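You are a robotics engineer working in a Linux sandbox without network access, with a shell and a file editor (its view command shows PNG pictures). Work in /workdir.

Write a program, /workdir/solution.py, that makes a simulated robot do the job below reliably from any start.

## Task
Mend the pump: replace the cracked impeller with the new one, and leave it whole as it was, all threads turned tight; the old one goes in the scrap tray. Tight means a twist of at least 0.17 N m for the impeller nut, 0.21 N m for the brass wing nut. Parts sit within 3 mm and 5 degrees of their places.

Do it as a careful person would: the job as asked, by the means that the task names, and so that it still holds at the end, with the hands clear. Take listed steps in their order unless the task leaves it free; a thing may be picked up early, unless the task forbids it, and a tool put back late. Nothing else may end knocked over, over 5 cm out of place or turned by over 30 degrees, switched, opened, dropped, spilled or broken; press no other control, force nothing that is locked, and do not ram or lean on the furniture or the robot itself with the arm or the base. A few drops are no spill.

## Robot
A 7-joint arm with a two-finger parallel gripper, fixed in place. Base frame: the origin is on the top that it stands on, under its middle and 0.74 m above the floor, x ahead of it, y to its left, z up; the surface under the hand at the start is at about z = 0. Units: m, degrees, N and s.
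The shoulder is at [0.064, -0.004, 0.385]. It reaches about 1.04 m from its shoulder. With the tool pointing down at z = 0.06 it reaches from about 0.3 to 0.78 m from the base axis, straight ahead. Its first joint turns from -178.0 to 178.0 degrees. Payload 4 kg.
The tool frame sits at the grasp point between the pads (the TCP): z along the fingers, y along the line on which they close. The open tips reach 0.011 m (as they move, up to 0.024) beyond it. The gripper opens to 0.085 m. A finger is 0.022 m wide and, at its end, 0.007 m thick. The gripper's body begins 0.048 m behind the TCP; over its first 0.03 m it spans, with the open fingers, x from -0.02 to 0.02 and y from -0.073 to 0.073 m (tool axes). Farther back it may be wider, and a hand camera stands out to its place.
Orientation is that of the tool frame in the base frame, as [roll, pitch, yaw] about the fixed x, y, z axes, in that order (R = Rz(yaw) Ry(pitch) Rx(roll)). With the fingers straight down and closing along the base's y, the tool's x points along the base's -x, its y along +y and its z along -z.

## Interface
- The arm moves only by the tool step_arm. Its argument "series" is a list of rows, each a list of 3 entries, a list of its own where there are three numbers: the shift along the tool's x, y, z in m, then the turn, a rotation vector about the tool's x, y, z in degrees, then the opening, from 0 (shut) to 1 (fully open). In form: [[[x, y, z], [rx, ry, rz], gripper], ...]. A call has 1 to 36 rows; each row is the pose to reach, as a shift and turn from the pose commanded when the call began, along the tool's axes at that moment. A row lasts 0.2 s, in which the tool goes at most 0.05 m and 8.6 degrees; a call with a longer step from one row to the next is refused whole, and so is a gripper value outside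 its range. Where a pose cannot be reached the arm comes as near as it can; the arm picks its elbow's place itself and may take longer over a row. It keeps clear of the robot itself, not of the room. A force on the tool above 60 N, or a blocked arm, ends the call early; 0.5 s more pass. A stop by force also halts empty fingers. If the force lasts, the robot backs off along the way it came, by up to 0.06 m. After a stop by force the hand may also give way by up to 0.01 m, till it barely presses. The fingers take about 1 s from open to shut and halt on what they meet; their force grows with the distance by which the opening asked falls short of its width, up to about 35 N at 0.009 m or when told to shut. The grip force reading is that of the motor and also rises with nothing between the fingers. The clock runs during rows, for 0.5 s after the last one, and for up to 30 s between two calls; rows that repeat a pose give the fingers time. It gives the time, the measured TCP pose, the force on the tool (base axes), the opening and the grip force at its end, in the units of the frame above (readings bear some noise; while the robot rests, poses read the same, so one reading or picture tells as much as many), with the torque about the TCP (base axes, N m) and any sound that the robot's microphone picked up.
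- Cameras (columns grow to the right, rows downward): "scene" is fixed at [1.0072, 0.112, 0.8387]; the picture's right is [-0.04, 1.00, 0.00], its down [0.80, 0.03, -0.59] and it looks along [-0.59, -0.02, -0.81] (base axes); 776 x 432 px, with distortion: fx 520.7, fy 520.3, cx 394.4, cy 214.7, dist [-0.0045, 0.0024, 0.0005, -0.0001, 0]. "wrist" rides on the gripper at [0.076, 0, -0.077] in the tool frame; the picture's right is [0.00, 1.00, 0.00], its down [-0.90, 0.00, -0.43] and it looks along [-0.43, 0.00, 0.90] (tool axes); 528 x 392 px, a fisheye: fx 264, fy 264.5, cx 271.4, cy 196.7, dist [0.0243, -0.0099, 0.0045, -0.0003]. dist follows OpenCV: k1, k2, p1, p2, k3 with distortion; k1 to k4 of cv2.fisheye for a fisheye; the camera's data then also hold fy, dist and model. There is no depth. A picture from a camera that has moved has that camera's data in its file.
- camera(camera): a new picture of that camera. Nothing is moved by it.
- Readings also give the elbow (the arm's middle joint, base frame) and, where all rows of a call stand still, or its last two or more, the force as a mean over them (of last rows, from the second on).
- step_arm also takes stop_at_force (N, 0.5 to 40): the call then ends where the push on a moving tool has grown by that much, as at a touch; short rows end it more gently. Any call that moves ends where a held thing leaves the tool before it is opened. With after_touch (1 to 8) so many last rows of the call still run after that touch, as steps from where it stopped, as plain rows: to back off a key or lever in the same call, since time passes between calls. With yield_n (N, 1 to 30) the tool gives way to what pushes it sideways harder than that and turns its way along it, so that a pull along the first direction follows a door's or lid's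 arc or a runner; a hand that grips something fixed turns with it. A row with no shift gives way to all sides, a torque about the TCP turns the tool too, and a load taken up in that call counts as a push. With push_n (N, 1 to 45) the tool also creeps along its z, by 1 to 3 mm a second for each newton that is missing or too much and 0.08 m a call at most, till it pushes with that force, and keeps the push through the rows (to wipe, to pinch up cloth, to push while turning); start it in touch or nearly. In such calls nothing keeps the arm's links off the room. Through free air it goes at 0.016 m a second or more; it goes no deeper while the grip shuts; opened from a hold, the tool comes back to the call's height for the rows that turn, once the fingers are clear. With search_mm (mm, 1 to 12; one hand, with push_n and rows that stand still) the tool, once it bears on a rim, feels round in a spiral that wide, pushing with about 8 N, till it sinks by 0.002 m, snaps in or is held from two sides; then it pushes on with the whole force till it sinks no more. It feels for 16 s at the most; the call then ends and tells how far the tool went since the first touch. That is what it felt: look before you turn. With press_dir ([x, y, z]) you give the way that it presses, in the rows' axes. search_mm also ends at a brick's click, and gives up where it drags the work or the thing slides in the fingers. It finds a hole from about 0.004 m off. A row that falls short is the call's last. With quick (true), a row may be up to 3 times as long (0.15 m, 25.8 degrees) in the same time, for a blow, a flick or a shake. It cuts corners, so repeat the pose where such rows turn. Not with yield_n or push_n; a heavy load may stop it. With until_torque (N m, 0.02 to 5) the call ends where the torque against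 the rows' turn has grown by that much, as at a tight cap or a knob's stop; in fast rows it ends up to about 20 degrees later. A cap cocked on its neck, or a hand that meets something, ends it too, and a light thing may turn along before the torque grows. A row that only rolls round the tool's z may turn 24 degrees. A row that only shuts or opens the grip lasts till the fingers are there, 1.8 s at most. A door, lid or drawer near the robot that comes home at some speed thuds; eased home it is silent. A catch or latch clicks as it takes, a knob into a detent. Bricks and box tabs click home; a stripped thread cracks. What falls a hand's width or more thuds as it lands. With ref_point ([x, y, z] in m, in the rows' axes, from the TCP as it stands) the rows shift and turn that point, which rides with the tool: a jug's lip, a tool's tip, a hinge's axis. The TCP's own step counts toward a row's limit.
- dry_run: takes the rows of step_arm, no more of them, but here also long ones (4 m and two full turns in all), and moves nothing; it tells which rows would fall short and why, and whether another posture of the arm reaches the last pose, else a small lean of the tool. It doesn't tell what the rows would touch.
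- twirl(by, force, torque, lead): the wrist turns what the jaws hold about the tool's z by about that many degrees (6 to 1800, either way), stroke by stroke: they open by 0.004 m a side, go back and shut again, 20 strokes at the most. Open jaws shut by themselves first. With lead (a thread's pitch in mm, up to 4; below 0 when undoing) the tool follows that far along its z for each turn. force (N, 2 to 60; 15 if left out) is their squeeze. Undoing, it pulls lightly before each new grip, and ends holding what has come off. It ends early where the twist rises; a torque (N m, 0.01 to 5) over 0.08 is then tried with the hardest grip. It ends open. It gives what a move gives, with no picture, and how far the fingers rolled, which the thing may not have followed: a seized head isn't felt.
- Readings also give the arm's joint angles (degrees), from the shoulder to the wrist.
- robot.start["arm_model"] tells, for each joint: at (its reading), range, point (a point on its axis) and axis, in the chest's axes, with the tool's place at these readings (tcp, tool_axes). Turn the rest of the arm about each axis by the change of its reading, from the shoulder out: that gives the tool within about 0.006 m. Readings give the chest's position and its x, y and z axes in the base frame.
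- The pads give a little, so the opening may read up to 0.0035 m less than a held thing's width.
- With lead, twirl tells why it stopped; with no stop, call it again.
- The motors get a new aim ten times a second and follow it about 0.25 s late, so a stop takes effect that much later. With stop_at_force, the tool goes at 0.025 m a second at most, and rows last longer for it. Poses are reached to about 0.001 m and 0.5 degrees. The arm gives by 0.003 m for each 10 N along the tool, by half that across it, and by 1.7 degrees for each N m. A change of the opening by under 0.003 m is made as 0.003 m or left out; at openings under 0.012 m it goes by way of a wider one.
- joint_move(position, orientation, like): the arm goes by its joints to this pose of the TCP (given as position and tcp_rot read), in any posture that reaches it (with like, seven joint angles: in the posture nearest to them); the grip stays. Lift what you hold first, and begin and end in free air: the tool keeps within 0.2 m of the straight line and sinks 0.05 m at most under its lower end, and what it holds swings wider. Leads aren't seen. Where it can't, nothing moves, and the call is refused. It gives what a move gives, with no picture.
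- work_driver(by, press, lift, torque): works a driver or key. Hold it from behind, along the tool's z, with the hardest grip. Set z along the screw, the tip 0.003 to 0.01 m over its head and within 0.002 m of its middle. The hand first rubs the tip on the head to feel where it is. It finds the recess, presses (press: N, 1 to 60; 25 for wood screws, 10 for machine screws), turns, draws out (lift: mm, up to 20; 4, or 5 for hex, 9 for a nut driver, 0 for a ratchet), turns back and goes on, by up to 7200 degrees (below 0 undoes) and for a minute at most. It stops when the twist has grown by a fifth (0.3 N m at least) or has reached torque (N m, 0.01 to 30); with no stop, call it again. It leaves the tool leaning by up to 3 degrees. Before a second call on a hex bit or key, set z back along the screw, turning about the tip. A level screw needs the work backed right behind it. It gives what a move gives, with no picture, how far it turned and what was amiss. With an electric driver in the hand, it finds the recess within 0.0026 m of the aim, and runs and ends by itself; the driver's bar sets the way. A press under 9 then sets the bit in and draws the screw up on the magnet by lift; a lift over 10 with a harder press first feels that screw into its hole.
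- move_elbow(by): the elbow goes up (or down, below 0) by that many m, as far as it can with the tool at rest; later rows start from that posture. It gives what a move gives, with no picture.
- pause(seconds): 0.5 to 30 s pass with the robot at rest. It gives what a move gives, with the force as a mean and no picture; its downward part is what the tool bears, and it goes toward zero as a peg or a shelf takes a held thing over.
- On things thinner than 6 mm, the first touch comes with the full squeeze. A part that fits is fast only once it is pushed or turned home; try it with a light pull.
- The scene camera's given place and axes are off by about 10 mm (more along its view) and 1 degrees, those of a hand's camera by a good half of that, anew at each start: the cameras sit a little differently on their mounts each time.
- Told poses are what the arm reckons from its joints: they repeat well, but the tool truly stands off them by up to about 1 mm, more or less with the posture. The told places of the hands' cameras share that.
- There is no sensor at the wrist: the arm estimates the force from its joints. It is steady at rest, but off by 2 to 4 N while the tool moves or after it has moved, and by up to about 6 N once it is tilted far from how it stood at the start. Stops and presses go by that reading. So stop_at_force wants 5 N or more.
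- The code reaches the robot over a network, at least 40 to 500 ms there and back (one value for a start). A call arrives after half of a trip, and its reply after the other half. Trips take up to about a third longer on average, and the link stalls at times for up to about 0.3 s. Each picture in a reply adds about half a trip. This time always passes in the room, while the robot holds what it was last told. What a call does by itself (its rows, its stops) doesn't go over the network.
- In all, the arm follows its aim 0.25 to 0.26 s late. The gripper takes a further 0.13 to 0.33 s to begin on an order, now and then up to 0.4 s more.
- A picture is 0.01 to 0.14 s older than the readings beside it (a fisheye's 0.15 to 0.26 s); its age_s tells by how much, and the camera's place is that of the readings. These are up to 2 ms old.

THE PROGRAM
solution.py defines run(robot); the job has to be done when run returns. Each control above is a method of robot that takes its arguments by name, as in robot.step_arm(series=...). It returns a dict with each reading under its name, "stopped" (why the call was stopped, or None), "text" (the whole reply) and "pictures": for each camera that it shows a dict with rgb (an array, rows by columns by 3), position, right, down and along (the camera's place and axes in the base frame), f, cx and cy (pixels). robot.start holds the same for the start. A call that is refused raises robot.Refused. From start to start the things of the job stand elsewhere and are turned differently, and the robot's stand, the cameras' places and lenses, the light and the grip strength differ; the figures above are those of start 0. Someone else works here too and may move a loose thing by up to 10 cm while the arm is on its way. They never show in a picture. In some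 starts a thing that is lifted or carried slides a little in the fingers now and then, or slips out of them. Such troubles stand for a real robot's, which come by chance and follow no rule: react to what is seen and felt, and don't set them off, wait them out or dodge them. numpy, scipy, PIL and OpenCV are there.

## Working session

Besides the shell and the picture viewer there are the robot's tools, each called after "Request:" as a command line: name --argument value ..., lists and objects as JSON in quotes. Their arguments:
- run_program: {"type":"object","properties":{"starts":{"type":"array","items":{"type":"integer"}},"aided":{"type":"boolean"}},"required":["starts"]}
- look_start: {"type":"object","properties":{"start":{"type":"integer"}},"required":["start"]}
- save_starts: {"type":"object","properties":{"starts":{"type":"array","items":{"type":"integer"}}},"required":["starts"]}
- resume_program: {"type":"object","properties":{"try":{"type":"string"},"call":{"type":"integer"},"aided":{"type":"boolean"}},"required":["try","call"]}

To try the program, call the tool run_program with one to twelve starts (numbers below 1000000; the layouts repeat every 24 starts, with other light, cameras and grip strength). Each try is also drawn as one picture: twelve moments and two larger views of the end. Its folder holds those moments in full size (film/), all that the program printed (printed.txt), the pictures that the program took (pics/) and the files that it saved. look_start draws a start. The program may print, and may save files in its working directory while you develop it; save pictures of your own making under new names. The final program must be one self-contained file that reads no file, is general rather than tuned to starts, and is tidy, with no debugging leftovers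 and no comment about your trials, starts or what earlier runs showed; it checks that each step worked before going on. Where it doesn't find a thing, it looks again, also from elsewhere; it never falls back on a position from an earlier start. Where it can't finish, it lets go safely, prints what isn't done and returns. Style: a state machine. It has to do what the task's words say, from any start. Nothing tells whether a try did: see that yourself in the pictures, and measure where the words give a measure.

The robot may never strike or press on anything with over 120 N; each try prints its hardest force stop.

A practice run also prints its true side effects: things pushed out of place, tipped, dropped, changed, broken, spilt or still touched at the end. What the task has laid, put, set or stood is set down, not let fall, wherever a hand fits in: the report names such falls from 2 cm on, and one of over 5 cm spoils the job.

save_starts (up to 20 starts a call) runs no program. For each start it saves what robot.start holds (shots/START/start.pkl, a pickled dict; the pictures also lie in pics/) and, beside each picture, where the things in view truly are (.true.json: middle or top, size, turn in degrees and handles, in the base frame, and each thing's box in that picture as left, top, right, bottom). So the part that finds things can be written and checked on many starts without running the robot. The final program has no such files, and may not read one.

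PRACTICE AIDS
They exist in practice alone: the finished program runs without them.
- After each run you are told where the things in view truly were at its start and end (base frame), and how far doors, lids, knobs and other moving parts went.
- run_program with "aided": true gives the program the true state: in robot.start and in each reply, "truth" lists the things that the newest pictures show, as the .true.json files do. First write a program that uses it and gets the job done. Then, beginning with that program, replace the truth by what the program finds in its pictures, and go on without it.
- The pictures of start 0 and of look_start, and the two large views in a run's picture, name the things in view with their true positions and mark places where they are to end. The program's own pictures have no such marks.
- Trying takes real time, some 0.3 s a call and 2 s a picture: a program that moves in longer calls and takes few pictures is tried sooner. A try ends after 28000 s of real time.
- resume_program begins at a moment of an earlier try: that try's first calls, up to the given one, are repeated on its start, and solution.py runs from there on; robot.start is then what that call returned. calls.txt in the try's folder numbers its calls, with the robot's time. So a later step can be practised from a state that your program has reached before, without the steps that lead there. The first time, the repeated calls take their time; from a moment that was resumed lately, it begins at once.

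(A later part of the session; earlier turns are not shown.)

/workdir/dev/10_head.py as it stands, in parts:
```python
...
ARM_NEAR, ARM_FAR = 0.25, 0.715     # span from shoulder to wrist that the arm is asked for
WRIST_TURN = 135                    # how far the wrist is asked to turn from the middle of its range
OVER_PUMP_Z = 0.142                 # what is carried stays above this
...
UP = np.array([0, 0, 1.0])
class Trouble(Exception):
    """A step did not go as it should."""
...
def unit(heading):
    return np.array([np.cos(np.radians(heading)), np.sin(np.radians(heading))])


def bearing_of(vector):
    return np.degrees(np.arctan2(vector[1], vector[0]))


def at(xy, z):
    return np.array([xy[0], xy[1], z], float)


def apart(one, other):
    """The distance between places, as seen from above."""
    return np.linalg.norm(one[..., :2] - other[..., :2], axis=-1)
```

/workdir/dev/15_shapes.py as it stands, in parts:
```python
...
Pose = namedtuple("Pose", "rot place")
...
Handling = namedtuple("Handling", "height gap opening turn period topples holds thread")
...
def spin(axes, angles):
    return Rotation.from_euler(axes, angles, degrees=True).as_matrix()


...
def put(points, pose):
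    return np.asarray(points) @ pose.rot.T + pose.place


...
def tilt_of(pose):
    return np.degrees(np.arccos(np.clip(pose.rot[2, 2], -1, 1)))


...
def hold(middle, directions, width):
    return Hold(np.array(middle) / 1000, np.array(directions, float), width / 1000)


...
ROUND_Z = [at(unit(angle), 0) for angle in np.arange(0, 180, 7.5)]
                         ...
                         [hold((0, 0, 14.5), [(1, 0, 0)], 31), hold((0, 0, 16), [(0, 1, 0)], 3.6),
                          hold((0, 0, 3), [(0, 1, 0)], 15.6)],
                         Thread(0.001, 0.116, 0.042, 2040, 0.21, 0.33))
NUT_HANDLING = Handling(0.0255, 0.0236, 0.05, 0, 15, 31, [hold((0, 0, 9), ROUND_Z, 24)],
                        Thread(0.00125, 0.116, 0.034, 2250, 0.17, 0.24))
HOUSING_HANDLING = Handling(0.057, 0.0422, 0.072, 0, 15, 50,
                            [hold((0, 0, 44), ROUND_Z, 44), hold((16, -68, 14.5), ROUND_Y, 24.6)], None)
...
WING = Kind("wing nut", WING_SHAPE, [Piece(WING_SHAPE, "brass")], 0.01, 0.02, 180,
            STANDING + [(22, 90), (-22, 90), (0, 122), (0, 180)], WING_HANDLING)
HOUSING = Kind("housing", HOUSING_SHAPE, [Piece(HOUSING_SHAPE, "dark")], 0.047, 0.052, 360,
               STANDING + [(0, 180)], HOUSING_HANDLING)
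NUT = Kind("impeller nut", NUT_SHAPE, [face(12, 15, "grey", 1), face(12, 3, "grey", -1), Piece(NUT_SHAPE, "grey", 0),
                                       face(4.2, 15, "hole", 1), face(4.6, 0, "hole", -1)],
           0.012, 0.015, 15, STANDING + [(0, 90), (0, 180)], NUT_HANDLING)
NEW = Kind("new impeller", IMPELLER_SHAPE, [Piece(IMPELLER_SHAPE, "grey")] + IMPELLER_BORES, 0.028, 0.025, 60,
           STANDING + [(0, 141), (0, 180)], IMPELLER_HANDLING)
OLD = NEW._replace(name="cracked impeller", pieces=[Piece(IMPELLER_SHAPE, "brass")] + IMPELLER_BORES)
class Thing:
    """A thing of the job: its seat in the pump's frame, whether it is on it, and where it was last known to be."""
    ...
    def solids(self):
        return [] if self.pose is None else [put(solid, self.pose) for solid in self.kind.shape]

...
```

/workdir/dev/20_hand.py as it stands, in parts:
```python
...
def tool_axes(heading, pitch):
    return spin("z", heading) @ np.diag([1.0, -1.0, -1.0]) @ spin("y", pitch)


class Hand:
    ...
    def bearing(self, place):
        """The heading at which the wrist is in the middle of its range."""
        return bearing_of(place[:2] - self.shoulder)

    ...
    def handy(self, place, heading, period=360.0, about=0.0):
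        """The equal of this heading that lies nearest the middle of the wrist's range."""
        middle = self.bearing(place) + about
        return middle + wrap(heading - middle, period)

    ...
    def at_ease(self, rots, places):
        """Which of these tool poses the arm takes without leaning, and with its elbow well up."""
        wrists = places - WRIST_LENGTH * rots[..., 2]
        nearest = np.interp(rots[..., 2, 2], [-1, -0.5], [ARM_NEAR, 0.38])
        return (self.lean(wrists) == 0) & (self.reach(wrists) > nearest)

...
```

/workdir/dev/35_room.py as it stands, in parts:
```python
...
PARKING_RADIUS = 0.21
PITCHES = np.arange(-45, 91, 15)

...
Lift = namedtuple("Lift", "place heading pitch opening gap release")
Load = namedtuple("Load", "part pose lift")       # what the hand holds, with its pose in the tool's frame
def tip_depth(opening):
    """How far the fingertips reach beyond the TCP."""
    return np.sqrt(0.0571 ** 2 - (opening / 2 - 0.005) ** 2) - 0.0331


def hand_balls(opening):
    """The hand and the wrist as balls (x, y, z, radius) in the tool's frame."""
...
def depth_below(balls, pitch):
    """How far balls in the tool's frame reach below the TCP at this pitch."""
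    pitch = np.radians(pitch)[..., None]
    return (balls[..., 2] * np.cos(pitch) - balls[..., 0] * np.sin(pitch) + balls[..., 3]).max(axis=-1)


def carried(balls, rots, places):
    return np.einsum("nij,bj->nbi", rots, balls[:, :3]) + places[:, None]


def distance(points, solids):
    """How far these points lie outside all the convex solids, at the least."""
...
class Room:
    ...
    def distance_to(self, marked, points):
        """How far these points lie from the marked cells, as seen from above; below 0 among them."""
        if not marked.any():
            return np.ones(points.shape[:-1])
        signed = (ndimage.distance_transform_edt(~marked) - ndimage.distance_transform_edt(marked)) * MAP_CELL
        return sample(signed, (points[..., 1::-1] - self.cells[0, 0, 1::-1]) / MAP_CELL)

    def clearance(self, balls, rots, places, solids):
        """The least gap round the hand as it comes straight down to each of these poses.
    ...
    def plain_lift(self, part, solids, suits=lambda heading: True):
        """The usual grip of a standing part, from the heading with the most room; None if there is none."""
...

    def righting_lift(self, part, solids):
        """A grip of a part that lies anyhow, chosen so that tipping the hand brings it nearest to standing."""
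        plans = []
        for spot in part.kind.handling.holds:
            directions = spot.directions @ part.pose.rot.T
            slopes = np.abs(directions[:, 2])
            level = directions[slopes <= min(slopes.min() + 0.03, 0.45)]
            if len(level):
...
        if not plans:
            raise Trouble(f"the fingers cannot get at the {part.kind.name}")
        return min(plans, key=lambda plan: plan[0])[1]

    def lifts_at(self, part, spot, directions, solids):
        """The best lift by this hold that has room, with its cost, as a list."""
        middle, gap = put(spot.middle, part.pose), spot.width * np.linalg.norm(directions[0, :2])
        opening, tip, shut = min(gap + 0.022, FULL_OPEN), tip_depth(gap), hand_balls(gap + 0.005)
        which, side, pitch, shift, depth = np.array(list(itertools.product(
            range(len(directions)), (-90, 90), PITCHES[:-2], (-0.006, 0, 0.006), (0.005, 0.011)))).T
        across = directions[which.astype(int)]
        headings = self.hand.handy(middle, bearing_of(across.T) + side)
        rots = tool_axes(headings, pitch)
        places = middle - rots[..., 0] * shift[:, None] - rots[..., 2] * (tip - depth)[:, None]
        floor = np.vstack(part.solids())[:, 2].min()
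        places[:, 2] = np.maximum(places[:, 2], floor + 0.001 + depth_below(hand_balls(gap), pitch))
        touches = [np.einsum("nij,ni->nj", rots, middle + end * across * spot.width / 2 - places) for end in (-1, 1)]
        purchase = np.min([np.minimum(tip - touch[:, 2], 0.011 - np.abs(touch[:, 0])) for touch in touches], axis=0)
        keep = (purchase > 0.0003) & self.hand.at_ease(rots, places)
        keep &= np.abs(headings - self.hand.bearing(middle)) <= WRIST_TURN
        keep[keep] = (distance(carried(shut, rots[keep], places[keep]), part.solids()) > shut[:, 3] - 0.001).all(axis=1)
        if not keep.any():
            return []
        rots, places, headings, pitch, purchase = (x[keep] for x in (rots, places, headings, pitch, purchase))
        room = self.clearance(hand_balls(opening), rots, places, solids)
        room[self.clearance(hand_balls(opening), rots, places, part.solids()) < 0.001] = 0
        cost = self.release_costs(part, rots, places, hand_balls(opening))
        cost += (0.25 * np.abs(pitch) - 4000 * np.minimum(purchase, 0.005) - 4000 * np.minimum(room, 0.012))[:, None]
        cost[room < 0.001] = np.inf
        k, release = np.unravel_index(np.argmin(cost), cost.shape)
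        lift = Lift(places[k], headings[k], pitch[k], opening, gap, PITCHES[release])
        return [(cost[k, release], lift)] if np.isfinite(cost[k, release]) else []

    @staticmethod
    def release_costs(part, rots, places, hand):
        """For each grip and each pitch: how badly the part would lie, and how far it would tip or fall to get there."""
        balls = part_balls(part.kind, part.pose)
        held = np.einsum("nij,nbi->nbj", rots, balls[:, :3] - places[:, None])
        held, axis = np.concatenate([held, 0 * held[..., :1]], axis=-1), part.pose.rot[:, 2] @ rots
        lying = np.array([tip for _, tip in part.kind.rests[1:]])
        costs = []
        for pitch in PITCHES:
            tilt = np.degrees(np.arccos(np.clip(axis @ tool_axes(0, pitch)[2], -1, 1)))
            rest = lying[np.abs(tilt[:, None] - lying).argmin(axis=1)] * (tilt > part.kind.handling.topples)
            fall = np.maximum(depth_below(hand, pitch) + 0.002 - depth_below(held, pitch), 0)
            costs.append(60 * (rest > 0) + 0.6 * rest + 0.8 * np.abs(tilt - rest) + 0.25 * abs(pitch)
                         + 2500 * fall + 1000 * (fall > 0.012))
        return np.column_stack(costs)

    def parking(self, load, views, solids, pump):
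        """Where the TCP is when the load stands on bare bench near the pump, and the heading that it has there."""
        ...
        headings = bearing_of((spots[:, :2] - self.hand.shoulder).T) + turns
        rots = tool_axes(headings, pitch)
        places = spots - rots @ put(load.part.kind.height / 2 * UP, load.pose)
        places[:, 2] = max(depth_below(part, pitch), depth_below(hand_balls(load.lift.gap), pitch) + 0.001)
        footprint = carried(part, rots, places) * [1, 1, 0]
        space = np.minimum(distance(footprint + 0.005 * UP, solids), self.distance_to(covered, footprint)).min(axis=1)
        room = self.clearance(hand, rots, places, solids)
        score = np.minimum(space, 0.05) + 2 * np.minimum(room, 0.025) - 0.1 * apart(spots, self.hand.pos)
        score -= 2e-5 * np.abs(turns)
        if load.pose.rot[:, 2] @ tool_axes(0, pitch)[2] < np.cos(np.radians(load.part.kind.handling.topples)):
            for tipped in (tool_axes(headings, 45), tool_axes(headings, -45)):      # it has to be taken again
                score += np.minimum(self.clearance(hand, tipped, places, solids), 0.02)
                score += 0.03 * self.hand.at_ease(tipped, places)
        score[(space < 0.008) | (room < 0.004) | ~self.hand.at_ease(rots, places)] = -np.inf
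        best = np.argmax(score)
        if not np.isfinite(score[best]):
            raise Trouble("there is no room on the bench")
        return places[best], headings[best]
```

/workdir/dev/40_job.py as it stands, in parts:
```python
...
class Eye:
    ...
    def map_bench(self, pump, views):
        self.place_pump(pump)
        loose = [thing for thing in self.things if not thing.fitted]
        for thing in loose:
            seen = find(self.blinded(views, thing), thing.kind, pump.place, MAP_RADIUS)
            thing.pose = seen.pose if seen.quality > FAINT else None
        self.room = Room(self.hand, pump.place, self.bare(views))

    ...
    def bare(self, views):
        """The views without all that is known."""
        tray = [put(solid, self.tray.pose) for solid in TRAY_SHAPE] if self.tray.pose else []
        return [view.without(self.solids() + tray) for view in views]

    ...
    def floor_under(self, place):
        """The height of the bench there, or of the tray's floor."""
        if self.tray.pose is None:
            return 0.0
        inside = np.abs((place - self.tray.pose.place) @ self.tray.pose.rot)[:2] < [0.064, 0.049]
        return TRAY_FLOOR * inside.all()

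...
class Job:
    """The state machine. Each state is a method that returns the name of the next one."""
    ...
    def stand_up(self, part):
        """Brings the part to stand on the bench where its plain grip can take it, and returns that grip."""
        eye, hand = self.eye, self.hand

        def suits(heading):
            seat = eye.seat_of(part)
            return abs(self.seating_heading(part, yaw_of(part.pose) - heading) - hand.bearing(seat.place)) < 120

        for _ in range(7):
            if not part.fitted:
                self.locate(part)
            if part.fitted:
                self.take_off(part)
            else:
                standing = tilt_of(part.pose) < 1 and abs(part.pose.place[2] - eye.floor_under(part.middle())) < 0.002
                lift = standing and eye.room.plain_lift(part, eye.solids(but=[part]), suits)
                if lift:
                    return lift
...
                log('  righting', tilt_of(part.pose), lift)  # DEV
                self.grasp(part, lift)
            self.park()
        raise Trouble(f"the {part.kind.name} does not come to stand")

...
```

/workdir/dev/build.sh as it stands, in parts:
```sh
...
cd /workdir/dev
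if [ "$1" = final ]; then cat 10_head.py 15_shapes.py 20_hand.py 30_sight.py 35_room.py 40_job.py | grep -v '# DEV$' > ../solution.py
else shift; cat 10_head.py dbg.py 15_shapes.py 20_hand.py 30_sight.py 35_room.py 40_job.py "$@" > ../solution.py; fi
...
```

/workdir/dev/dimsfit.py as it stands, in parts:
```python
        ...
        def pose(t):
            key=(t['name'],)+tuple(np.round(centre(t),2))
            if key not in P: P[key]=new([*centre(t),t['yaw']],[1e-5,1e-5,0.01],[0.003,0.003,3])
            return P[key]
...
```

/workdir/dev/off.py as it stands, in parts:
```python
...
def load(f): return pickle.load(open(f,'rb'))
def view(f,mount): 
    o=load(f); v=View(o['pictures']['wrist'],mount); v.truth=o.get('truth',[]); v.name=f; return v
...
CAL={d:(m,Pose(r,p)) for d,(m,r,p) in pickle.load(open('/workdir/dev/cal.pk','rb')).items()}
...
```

```bash
cd /workdir && cat > /tmp/ed.py <<'E'
def sub(f,a,b,n=1):
    f='/workdir/dev/'+f; s=open(f).read(); assert a in s,(f,a); open(f,'w').write(s.replace(a,b,n))
def between(f,a,b,new):
    f='/workdir/dev/'+f; s=open(f).read(); i=s.index(a); j=s.index(b,i) if b else len(s); open(f,'w').write(s[:i]+new+s[j:])
E
cp /tmp/ed.py dev/ed.py; python3 - <<'E'
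exec(open('/workdir/dev/ed.py').read())
sub('15_shapes.py','hold((0, 0, 3), [(0, 1, 0)], 15.6)],','hold((0, 0, 3), [(0, 1, 0)], 15.6), hold((0, 0, 9.5), [(0, 0, 1)], 19)],')
sub('15_shapes.py','''Handling(0.0255, 0.0236, 0.05, 0, 15, 31, [hold((0, 0, 9), ROUND_Z, 24)],
''','''Handling(0.0255, 0.0236, 0.05, 0, 15, 31,
                        [hold((0, 0, 9), ROUND_Z, 24), hold((0, 0, 7.5), [(0, 0, 1)], 15)],
''')
between('35_room.py','    def righting_lift(','    @staticmethod','''    def righting_lift(self, part, solids):
        """The cost and the grip by which tipping the hand brings a part that lies anyhow nearest to standing."""
        plans = [(np.inf, None)]
        for spot in part.kind.handling.holds:
            directions = spot.directions @ part.pose.rot.T
            slopes = np.abs(directions[:, 2])
            level = directions[slopes <= min(slopes.min() + 0.03, 0.45)]
            if len(level):
                plans += self.lifts_at(part, spot, level, solids)
        return min(plans, key=lambda plan: plan[0])

    def lifts_at(self, part, spot, directions, solids):
        """The best lifts by this hold, with their costs."""
        middle, gap = put(spot.middle, part.pose), spot.width * np.linalg.norm(directions[0, :2])
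        tip, shut = tip_depth(gap), hand_balls(gap + 0.005)
        which, side, pitch, shift, depth = np.array(list(itertools.product(
            range(len(directions)), (-90, 90), GRASP_PITCHES, (-0.006, 0, 0.006), (0.005, 0.011)))).T
        across = directions[which.astype(int)]
        headings = self.hand.handy(middle, bearing_of(across.T) + side)
        rots = tool_axes(headings, pitch)
        places = middle - rots[..., 0] * shift[:, None] - rots[..., 2] * (tip - depth)[:, None]
        floor = np.vstack(part.solids())[:, 2].min()
        places[:, 2] = np.maximum(places[:, 2], floor + 0.001 + depth_below(hand_balls(gap), pitch))
        touches = [np.einsum("nij,ni->nj", rots, middle + end * across * spot.width / 2 - places) for end in (-1, 1)]
        purchase = np.min([np.minimum(tip - touch[:, 2], 0.011 - np.abs(touch[:, 0])) for touch in touches], axis=0)
        keep = (purchase > 0.0003) & self.hand.at_ease(rots, places)
        keep &= np.abs(headings - self.hand.bearing(middle)) <= WRIST_LIMIT
        keep[keep] = (distance(carried(shut, rots[keep], places[keep]), part.solids()) > shut[:, 3] - 0.001).all(axis=1)
        if not keep.any():
            return
        rots, places, headings, pitch, purchase = (x[keep] for x in (rots, places, headings, pitch, purchase))
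        costs = self.release_costs(part, rots, places, hand_balls(gap + 0.022))
        cost = costs.min(axis=1) + 0.25 * np.abs(pitch) - 4000 * np.minimum(purchase, 0.005)
        for spare in (0.022, 0.01):
            hand = hand_balls(gap + spare)
            room = self.clearance(hand, rots, places, solids)
            free = (room > 0.001) & (self.clearance(hand, rots, places, part.solids()) > 0.001)
            total = np.where(free, cost - 4000 * np.minimum(room, 0.012) - 2000 * spare, np.inf)
            k = np.argmin(total)
            yield total[k], Lift(places[k], headings[k], pitch[k], gap + spare, gap, RELEASE_PITCHES[costs[k].argmin()])

''')
sub('35_room.py','PITCHES = np.arange(-45, 91, 15)','GRASP_PITCHES, RELEASE_PITCHES = np.arange(-45, 61, 15), np.arange(-60, 91, 15)')
sub('35_room.py','for pitch in PITCHES:','for pitch in RELEASE_PITCHES:')
sub('10_head.py','WRIST_TURN = 135                    # how far the wrist is asked to turn from the middle of its range','WRIST_TURN, WRIST_LIMIT = 135, 165  # how far the wrist turns from the middle of its range, as a rule and at most')
between('35_room.py','        score -= 2e-5 * np.abs(turns)',None,'''        score -= 2e-5 * np.abs(turns)
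        score[(space < 0.008) | (room < 0.004) | ~self.hand.at_ease(rots, places)] = -np.inf
        if not np.isfinite(score.max()):
            raise Trouble("there is no room on the bench")
        best = np.argmax(score)
        if rots[best, 2] @ load.pose.rot[:, 2] < np.cos(np.radians(load.part.kind.handling.topples)):
            def worth(k):
                """A part that will not stand yet is laid so that the next grip can right it."""
                laid = Thing(load.part.kind)
                laid.pose = Pose(rots[k] @ load.pose.rot, places[k] + rots[k] @ load.pose.place)
                return score[k] - 0.001 * min(self.righting_lift(laid, solids)[0], 500)

            best = max((np.argmax(np.where(turns == turn, score - 0.3 * np.abs(apart(spots, pump) - ring), -np.inf))
                        for turn in np.unique(turns) for ring in (0.14, 0.2)), key=worth)
        return places[best], headings[best]


''')
sub('40_job.py','''                lift = eye.room.righting_lift(part, eye.solids(but=[part]))
''','''                _, lift = eye.room.righting_lift(part, eye.solids(but=[part]))
                if lift is None:
                    raise Trouble(f"the fingers cannot get at the {part.kind.name}")
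''')
E
cat > dev/t_mc.py <<'E'
exec(open('/workdir/dev/off.py').read())
def trace(*a): pass
def log(*a): print(*a)
for f in ('20_hand','35_room','40_job'): exec(open(f'/workdir/dev/{f}.py').read())
class R:
    def __init__(s,o): s.start=o
K=dict(wing=WING,nut=NUT,new=NEW,housing=HOUSING)
rng=np.random.default_rng(0)
jobs=[]
for d,(m,pump) in list(CAL.items())[::3]:
    job=Job(R(load(glob.glob(d+'/001_*.pkl')[0]))); eye=job.eye; eye.mount[:]=m
    cal=[view(f,eye.mount) for f in sorted(glob.glob(d+'/*_cal.pkl'))[:6]]
    eye.map_bench(pump,cal); eye.pump_views=[cal[2],cal[4]]; job.bare=eye.bare(eye.pump_views); job.hand.pos=pump.place; jobs.append(job)
for k in sys.argv[1].split(','):
    kind=K[k]; res=[]; t0=time.time()
    for n in range(int(sys.argv[2])):
        job=jobs[n%len(jobs)]; eye=job.eye; pump=eye.pump
        sol=eye.solids(but=[t for t in eye.things if t.kind is NEW or t.kind is OLD or (t.fitted and (k!='wing' or t.kind is WING))])
        part=Thing(kind,np.zeros(3))
        while True:
            turn,tip=kind.rests[rng.integers(len(kind.rests))]; rot=spin('z',rng.uniform(0,360))@spin('zx',[turn,tip])
            r=rng.uniform(0.06,0.09+kind.radius*2); c=pump.place+at(r*unit(rng.uniform(0,360)),0)
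            part.pose=Pose(rot,c-rot[:,2]*[1,1,0]*kind.height/2-UP*(np.vstack(kind.shape)@rot[2]).min())
            pts=np.vstack(part.solids())
            if distance(pts,sol).min()>0.002 and eye.room.distance_to(eye.room.walls,pts).min()>0 and not eye.floor_under(c): break
        seq=[]
        for it in range(5):
            if tilt_of(part.pose)<1 and eye.room.plain_lift(part,sol): seq.append('ok'); break
            cost,lift=eye.room.righting_lift(part,sol)
            if lift is None: seq.append('STUCK'); break
            rot=tool_axes(lift.heading,lift.pitch); L=Load(part,Pose(rot.T@part.pose.rot,(part.pose.place-lift.place)@rot),lift)
            try: p,h=eye.room.parking(L,job.bare,sol,pump.place)
            except Trouble: seq.append('NOROOM'); break
            rot=tool_axes(h,lift.release); part.pose=Pose(rot@L.pose.rot,p+rot@L.pose.place); t=tilt_of(part.pose); seq.append('%.0f>%.0f:%.0f'%(lift.pitch,lift.release,t))
            lying=np.array([x for _,x in kind.rests[1:]]); rest=0 if t<=kind.handling.topples else lying[np.abs(lying-t).argmin()]
            ax=np.cross([0,0,1],part.pose.rot[:,2]); m=part.middle()
            rot=Rotation.from_rotvec(ax/max(np.linalg.norm(ax),1e-9)*np.radians(rest-t)).as_matrix()@part.pose.rot
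            part.pose=Pose(rot,at(m,0)-rot[:,2]*[1,1,0]*kind.height/2-UP*(np.vstack(kind.shape)@rot[2]).min())
        res.append('r%.0f t%d %s'%(r*1000,tip,' '.join(seq)))
    print(k,'%.0fs'%(time.time()-t0),'stuck',sum('ok' not in x for x in res),'/',len(res)); print(' | '.join(sorted(res,key=lambda x:int(x[1:].split()[0]))))
E
(python3 dev/t_mc.py wing,nut 40 > /tmp/m1.txt 2>&1 &  python3 dev/t_mc.py housing,new 21 > /tmp/m2.txt 2>&1; wait); cat /tmp/m1.txt /tmp/m2.txt
```

```text
wing 332s stuck 35 / 40
r72 t180 STUCK | r73 t0 STUCK | r73 t90 60>0:90 -30>60:0 ok | r77 t180 STUCK | r78 t90 STUCK | r80 t122 STUCK | r81 t122 -15>15:92 -45>45:0 -15>-15:0 -15>-15:0 -15>-15:0 | r81 t122 STUCK | r81 t0 -15>-15:0 -15>-15:0 ok | r82 t90 60>0:90 0>0:90 0>0:90 0>0:90 0>0:90 | r82 t122 STUCK | r83 t90 60>-30:0 -15>-15:0 -15>-15:0 -15>-15:0 -15>-15:0 | r84 t90 STUCK | r86 t180 -45>45:90 -30>60:0 -15>-15:0 -15>-15:0 -15>-15:0 | r88 t180 60>-30:90 60>-30:0 -15>-15:0 -15>-15:0 -15>-15:0 | r89 t90 STUCK | r91 t90 -15>0:90 -45>45:0 -15>-15:0 -15>-15:0 -15>-15:0 | r91 t90 STUCK | r92 t0 -15>-15:0 -15>-15:0 -15>-15:0 -15>-15:0 -15>-15:0 | r94 t90 -15>60:15 -15>-15:0 -15>-15:0 -15>-15:0 -15>-15:0 | r94 t122 STUCK | r96 t122 -15>-45:92 60>-30:0 -15>-15:0 -15>-15:0 -15>-15:0 | r96 t0 -15>-15:0 -15>-15:0 -15>-15:0 -15>-15:0 -15>-15:0 | r96 t90 60>-30:0 -15>-15:0 -15>-15:0 -15>-15:0 -15>-15:0 | r98 t180 0>60:120 -30>60:32 -15>-15:0 -15>-15:0 -15>-15:0 | r101 t90 -45>0:90 -30>60:0 -15>-15:0 -15>-15:0 -15>-15:0 | r102 t0 STUCK | r103 t122 STUCK | r103 t122 0>-30:92 60>-30:0 -15>-15:0 -15>-15:0 -15>-15:0 | r103 t122 60>-45:17 -15>-15:0 -15>-15:0 -15>-15:0 -15>-15:0 | r104 t90 -15>0:90 -45>45:0 -15>-15:0 -15>-15:0 -15>-15:0 | r105 t90 -45>0:90 -30>60:0 60>60:0 -15>-15:0 -15>-15:0 | r106 t122 -15>15:92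 60>-30:0 -15>-15:0 -15>-15:0 -15>-15:0 | r106 t180 -15>60:105 -30>60:0 ok | r107 t180 -15>60:105 -30>60:0 -15>-15:0 -15>-15:0 -15>-15:0 | r107 t90 -45>45:0 -15>-15:0 -15>-15:0 -15>-15:0 -15>-15:0 | r107 t90 0>0:90 -45>45:0 -15>-15:0 -15>-15:0 -15>-15:0 | r108 t90 -15>60:15 -15>-15:0 -15>-15:0 -15>-15:0 -15>-15:0 | r109 t90 60>0:90 -30>60:0 ok | r110 t0 -15>-15:0 ok
nut 115s stuck 4 / 40
r70 t0 STUCK | r70 t180 60>-30:90 60>-30:0 ok | r71 t90 STUCK | r71 t90 -15>0:90 -30>60:0 ok | r75 t180 STUCK | r77 t180 -30>60:90 -15>60:15 ok | r77 t0 -15>-15:0 ok | r79 t90 -15>0:90 -15>60:15 ok | r80 t180 -15>60:105 -30>60:0 ok | r81 t0 ok | r81 t90 -15>0:90 -30>60:0 ok | r82 t90 -30>60:0 ok | r84 t180 -30>60:90 -15>60:15 ok | r86 t90 -15>0:90 60>-30:0 ok | r86 t180 -15>60:105 -30>60:0 ok | r86 t180 -15>60:105 -30>60:0 ok | r87 t0 -30>-30:0 ok | r87 t0 -15>-15:0 ok | r88 t180 -30>60:90 -15>60:15 ok | r89 t90 -15>0:90 60>-30:0 ok | r90 t0 ok | r93 t90 -15>0:90 -15>60:15 ok | r96 t180 -15>60:105 60>-30:0 ok | r98 t90 0>0:90 -30>60:0 ok | r98 t90 STUCK | r98 t90 -15>-15:90 60>-30:0 ok | r99 t90 0>0:90 -30>60:0 ok | r101 t0 ok | r103 t0 -15>-15:0 ok | r104 t90 15>-45:30 ok | r106 t180 -15>60:105 -30>60:0 ok | r106 t90 -15>0:90 -30>60:0 ok | r109 t0 ok | r109 t90 -15>0:90 -30>60:0 ok | r109 t90 15>-45:30 ok | r112 t0 ok | r113 t90 0>0:90 -15>60:15 ok | r113 t90 0>60:30 ok | r113 t90 -45>45:0 ok | r113 t180 60>-30:90 -30>60:0 ok
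housing 122s stuck 1 / 21
r105 t180 15>15:180 -45>90:45 ok | r113 t180 0>0:180 -45>90:45 ok | r113 t180 STUCK | r117 t0 ok | r126 t180 0>0:180 -45>90:45 ok | r129 t180 -45>90:45 ok | r136 t180 0>0:180 -45>90:45 ok | r137 t180 -15>-15:180 -45>90:45 ok | r140 t0 ok | r143 t180 0>0:180 -45>90:45 ok | r145 t0 ok | r148 t0 ok | r150 t0 ok | r154 t180 0>0:180 -45>90:45 ok | r166 t180 -15>-15:180 -45>90:45 ok | r167 t180 0>0:180 -45>90:45 ok | r170 t0 ok | r173 t180 0>0:180 -45>90:45 ok | r175 t0 ok | r176 t180 -45>90:45 ok | r184 t0 ok
new 70s stuck 1 / 21
r87 t180 -45>75:60 ok | r90 t141 STUCK | r94 t0 ok | r96 t0 -15>-15:0 ok | r103 t0 ok | r103 t0 -15>-15:0 ok | r105 t180 -15>15:150 -45>60:36 ok | r112 t141 0>0:141 -45>60:36 ok | r126 t0 ok | r128 t0 ok | r131 t141 0>0:141 -45>60:36 ok | r133 t0 ok | r134 t180 0>-30:150 -45>60:36 ok | r138 t141 -30>60:51 ok | r138 t0 ok | r141 t141 -30>60:51 ok | r142 t141 0>0:141 60>-45:36 ok | r142 t0 ok | r144 t141 0>0:141 -45>60:36 ok | r144 t141 -45>60:36 ok | r144 t141 -45>60:36 ok
```

```bash
cd /workdir; ls -la dev; wc -l dev/*.py; cat dev/build.sh; cat dev/10_head.py dev/15_shapes.py
```

```text
total 212
drwxr-xr-x 2 agent agent  4096 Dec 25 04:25 .
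drwxr-xr-x 9 agent agent  4096 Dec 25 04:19 ..
-rw-r--r-- 1 agent agent  1552 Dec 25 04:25 10_head.py
-rw-r--r-- 1 agent agent  6323 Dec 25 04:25 15_shapes.py
-rw-r--r-- 1 agent agent 10539 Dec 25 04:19 20_hand.py
-rw-r--r-- 1 agent agent 15567 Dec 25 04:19 30_sight.py
-rw-r--r-- 1 agent agent 11882 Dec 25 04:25 35_room.py
-rw-r--r-- 1 agent agent 24554 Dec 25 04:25 40_job.py
-rw-r--r-- 1 agent agent  9027 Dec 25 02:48 aided.py
-rw-r--r-- 1 agent agent  3614 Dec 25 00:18 base.py
-rwxr-xr-x 1 agent agent   377 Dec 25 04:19 build.sh
-rw-r--r-- 1 agent agent  5525 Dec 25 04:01 cal.pk
-rw-r--r-- 1 agent agent   658 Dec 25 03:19 chroma.py
-rw-r--r-- 1 agent agent  1772 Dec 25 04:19 dbg.py
-rw-r--r-- 1 agent agent  1925 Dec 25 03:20 dims.py
-rw-r--r-- 1 agent agent  4826 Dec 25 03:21 dimsfit.py
-rw-r--r-- 1 agent agent  9479 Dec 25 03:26 drops.py
-rw-r--r-- 1 agent agent   595 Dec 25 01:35 e1.py
-rw-r--r-- 1 agent agent  1059 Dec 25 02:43 e2.py
-rw-r--r-- 1 agent agent  1312 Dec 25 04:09 e3.py
-rw-r--r-- 1 agent agent   269 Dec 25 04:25 ed.py
-rw-r--r-- 1 agent agent  2099 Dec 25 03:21 fit.pk
-rw-r--r-- 1 agent agent  4023 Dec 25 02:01 hand.py
-rw-r--r-- 1 agent agent   672 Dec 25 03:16 moved.py
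-rw-r--r-- 1 agent agent  1770 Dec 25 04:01 off.py
-rw-r--r-- 1 agent agent  1282 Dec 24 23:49 sheet.py
-rw-r--r-- 1 agent agent  1056 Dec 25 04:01 t_bare.py
-rw-r--r-- 1 agent agent   989 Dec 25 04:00 t_cal.py
-rw-r--r-- 1 agent agent  1580 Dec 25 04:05 t_fell.py
-rw-r--r-- 1 agent agent   982 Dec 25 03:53 t_find.py
-rw-r--r-- 1 agent agent   826 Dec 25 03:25 t_map.py
-rw-r--r-- 1 agent agent  2802 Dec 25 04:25 t_mc.py
-rw-r--r-- 1 agent agent  2617 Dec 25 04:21 t_plan.py
-rw-r--r-- 1 agent agent   954 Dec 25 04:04 t_pump.py
    51 dev/10_head.py
   122 dev/15_shapes.py
   218 dev/20_hand.py
   280 dev/30_sight.py
   197 dev/35_room.py
   503 dev/40_job.py
   128 dev/aided.py
    65 dev/base.py
    11 dev/chroma.py
    26 dev/dbg.py
    30 dev/dims.py
    67 dev/dimsfit.py
   142 dev/drops.py
    11 dev/e1.py
    20 dev/e2.py
    21 dev/e3.py
     4 dev/ed.py
    89 dev/hand.py
    13 dev/moved.py
    32 dev/off.py
    19 dev/sheet.py
    17 dev/t_bare.py
    15 dev/t_cal.py
    26 dev/t_fell.py
    17 dev/t_find.py
    10 dev/t_map.py
    40 dev/t_mc.py
    37 dev/t_plan.py
    16 dev/t_pump.py
  2227 total
#!/bin/bash
# build.sh dev [extra files] | final
cd /workdir/dev
if [ "$1" = final ]; then cat 10_head.py 15_shapes.py 20_hand.py 30_sight.py 35_room.py 40_job.py | grep -v '# DEV$' > ../solution.py
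else shift; cat 10_head.py dbg.py 15_shapes.py 20_hand.py 30_sight.py 35_room.py 40_job.py "$@" > ../solution.py; fi
python3 -m py_compile ../solution.py && wc -l ../solution.py
"""Mends the drain pump: strips it, swaps the impeller, builds it up again and tightens it.

Lengths are in metres and angles in degrees, in the robot's base frame. A part's own frame has
its origin in the middle of its foot; the pump's x runs along its studs.
"""
import copy
import itertools
from collections import namedtuple

import cv2
import numpy as np
from scipy import ndimage
from scipy.spatial import ConvexHull
from scipy.spatial.transform import Rotation

FULL_OPEN = 0.085
SHOULDER_Z = 0.385
WRIST_LENGTH = 0.31
ARM_NEAR, ARM_FAR = 0.25, 0.715     # span from shoulder to wrist that the arm is asked for
WRIST_TURN, WRIST_LIMIT = 135, 165  # how far the wrist turns from the middle of its range, as a rule and at most
OVER_PUMP_Z = 0.142                 # what is carried stays above this
TRAVEL_Z = 0.21                     # the empty hand clears the pump at this height
HIGH_Z = 0.32                       # and at this one all that stands on the bench
UP = np.array([0, 0, 1.0])


class Trouble(Exception):
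    """A step did not go as it should."""


def wrap(angle, period=360.0):
    return (angle + period / 2) % period - period / 2


def unit(heading):
    return np.array([np.cos(np.radians(heading)), np.sin(np.radians(heading))])


def bearing_of(vector):
    return np.degrees(np.arctan2(vector[1], vector[0]))


def at(xy, z):
    return np.array([xy[0], xy[1], z], float)


def apart(one, other):
    """The distance between places, as seen from above."""
    return np.linalg.norm(one[..., :2] - other[..., :2], axis=-1)


# ---------------------------------------------------------------- the things

Pose = namedtuple("Pose", "rot place")
Piece = namedtuple("Piece", "solids colour side_up", defaults=[None])
Kind = namedtuple("Kind", "name shape pieces radius height period rests handling", defaults=[None])
# The plain grip of a standing part: the TCP's height over its foot, the gap that the fingers read, their opening on
# the way in, and the headings (turn + n * period) that suit. Below the tilt `topples` the part falls on its foot.
Handling = namedtuple("Handling", "height gap opening turn period topples holds thread")
Hold = namedtuple("Hold", "middle directions width")
# `play` is the turn that a nut surely runs freely; it is tightened to `twist`, and is tight from `least` on.
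Thread = namedtuple("Thread", "pitch start opening play least twist")


def spin(axes, angles):
    return Rotation.from_euler(axes, angles, degrees=True).as_matrix()


def upright(xy, z, yaw):
    return Pose(spin("z", yaw), at(xy, z))


def put(points, pose):
    return np.asarray(points) @ pose.rot.T + pose.place


def yaw_of(pose):
    return bearing_of(pose.rot[:, 0])


def tilt_of(pose):
    return np.degrees(np.arccos(np.clip(pose.rot[2, 2], -1, 1)))


def drum(radius, low, high, x=0.0, y=0.0, sides=40):
    """The corners of an upright round bar; this and the other shapes are given in millimetres."""
    ring = unit(np.arange(sides) * 360 / sides).T * radius + [x, y]
    return np.vstack([np.column_stack([ring, np.full(sides, z)]) for z in (low, high)]) / 1000


def pipe(radius, start, end, x, z):
    return drum(radius, start, end, x, z, 20)[:, [0, 2, 1]]


def plate(corners, thickness):
    return np.array([[x, y, z] for x, z in corners for y in (-thickness / 2, thickness / 2)]) / 1000


def face(radius, z, colour, side_up):
    return Piece([drum(radius, z, z)[:40]], colour, side_up)


def hold(middle, directions, width):
    return Hold(np.array(middle) / 1000, np.array(directions, float), width / 1000)


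def box(x, y, width, depth, height):
    return plate([(x + dx * width / 2, z) for dx in (-1, 1) for z in (0, height)], depth) + [0, y / 1000, 0]


WING_PLATE = np.array([(5, 1), (12, 5), (15.7, 11.5), (15.4, 17.8), (12.2, 19.8), (8.4, 17.5)])
WING_SHAPE = [drum(7.8, 0, 10, sides=20), plate(WING_PLATE, 3.4), plate(WING_PLATE * [-1, 1], 3.4)]
MOTOR_SHAPE = [drum(56, 0, 20), drum(48, 0, 75), drum(51, 68.5, 78), pipe(7, 40, 71.5, 0, 10),
               np.vstack([drum(11, 68.5, 78, x, sides=20) for x in (-62, 62)])]
HOUSING_SHAPE = [drum(47, 0, 29), drum(22, 0, 52), pipe(12.3, -20, -81.5, 16, 14.5),
                 drum(10.6, 0, 32, -62, sides=20), drum(10.6, 0, 32, 62, sides=20),
                 plate([(-60, 0), (60, 0), (60, 25.5), (-60, 25.5)], 14.4)]
IMPELLER_SHAPE = [drum(28, 0, 3), drum(11, 0, 25, sides=20), np.vstack([drum(24, 0, 7), drum(11, 0, 17)])]
NUT_SHAPE = [drum(12, 3, 15), drum(7.5, 0, 15, sides=20)]
TRAY_SHAPE = [np.vstack([drum(12, 0, 32, x, y, 12) for x in (-58, 58) for y in (-43, 43)])]
TRAY_RIM = [box(x, 0, 6, 110, 32) for x in (-67, 67)] + [box(0, y, 140, 6, 32) for y in (-52, 52)]
PINS = [drum(3, 78, 121, x, sides=12) for x in (-62, 62)] + [drum(7.5, 78, 124, sides=12)]
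STUDS = np.array([[-0.062, 0, 0.110], [0.062, 0, 0.110]])
FLANGE_Z, LID_Z, TRAY_FLOOR = 0.078, 0.107, 0.004
CLOSED_SHAPE = MOTOR_SHAPE + [solid + FLANGE_Z * UP for solid in HOUSING_SHAPE]

ROUND_Z = [at(unit(angle), 0) for angle in np.arange(0, 180, 7.5)]
ROUND_Y = np.array(ROUND_Z)[:, [0, 2, 1]]
WING_HANDLING = Handling(0.0345, 0.0036, 0.042, 0, 180, 35,
                         [hold((0, 0, 14.5), [(1, 0, 0)], 31), hold((0, 0, 16), [(0, 1, 0)], 3.6),
                          hold((0, 0, 3), [(0, 1, 0)], 15.6), hold((0, 0, 9.5), [(0, 0, 1)], 19)],
                         Thread(0.001, 0.116, 0.042, 2040, 0.21, 0.33))
NUT_HANDLING = Handling(0.0255, 0.0236, 0.05, 0, 15, 31,
                        [hold((0, 0, 9), ROUND_Z, 24), hold((0, 0, 7.5), [(0, 0, 1)], 15)],
                        Thread(0.00125, 0.116, 0.034, 2250, 0.17, 0.24))
HOUSING_HANDLING = Handling(0.057, 0.0422, 0.072, 0, 15, 50,
                            [hold((0, 0, 44), ROUND_Z, 44), hold((16, -68, 14.5), ROUND_Y, 24.6)], None)
IMPELLER_HANDLING = Handling(0.040, 0.0218, 0.05, 30, 60, 61,
                             [hold((0, 0, 22), ROUND_Z, 23), hold((0, 0, 1.5), ROUND_Z, 56)], None)

# The ways in which a thing can lie: turned about its own z, then tipped about x.
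STANDING = [(0, 0)]
IMPELLER_BORES = [face(6.5, 25, "hole", 1), face(6.0, 0, "hole", -1)]
MOTOR = Kind("motor", MOTOR_SHAPE, [Piece(MOTOR_SHAPE, "dark")], 0.056, 0.078, 360, STANDING)
CLOSED = Kind("closed pump", CLOSED_SHAPE, [Piece(CLOSED_SHAPE, "dark")], 0.056, 0.13, 360, STANDING)
PUMP = CLOSED._replace(pieces=CLOSED.pieces + [Piece([s + stud for s in WING_SHAPE for stud in STUDS], "brass")])
TRAY = Kind("scrap tray", TRAY_RIM, [Piece(TRAY_SHAPE, "red")], 0.06, 0.032, 180, STANDING)
WING = Kind("wing nut", WING_SHAPE, [Piece(WING_SHAPE, "brass")], 0.01, 0.02, 180,
            STANDING + [(22, 90), (-22, 90), (0, 122), (0, 180)], WING_HANDLING)
HOUSING = Kind("housing", HOUSING_SHAPE, [Piece(HOUSING_SHAPE, "dark")], 0.047, 0.052, 360,
               STANDING + [(0, 180)], HOUSING_HANDLING)
NUT = Kind("impeller nut", NUT_SHAPE, [face(12, 15, "grey", 1), face(12, 3, "grey", -1), Piece(NUT_SHAPE, "grey", 0),
                                       face(4.2, 15, "hole", 1), face(4.6, 0, "hole", -1)],
           0.012, 0.015, 15, STANDING + [(0, 90), (0, 180)], NUT_HANDLING)
NEW = Kind("new impeller", IMPELLER_SHAPE, [Piece(IMPELLER_SHAPE, "grey")] + IMPELLER_BORES, 0.028, 0.025, 60,
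           STANDING + [(0, 141), (0, 180)], IMPELLER_HANDLING)
OLD = NEW._replace(name="cracked impeller", pieces=[Piece(IMPELLER_SHAPE, "brass")] + IMPELLER_BORES)


class Thing:
    """A thing of the job: its seat in the pump's frame, whether it is on it, and where it was last known to be."""

    def __init__(self, kind, seat=None, fitted=False):
        self.kind, self.seat, self.fitted = kind, seat, fitted
        self.pose = None

    def solids(self):
        return [] if self.pose is None else [put(solid, self.pose) for solid in self.kind.shape]

    def middle(self):
        return put(self.kind.height / 2 * UP, self.pose)
```

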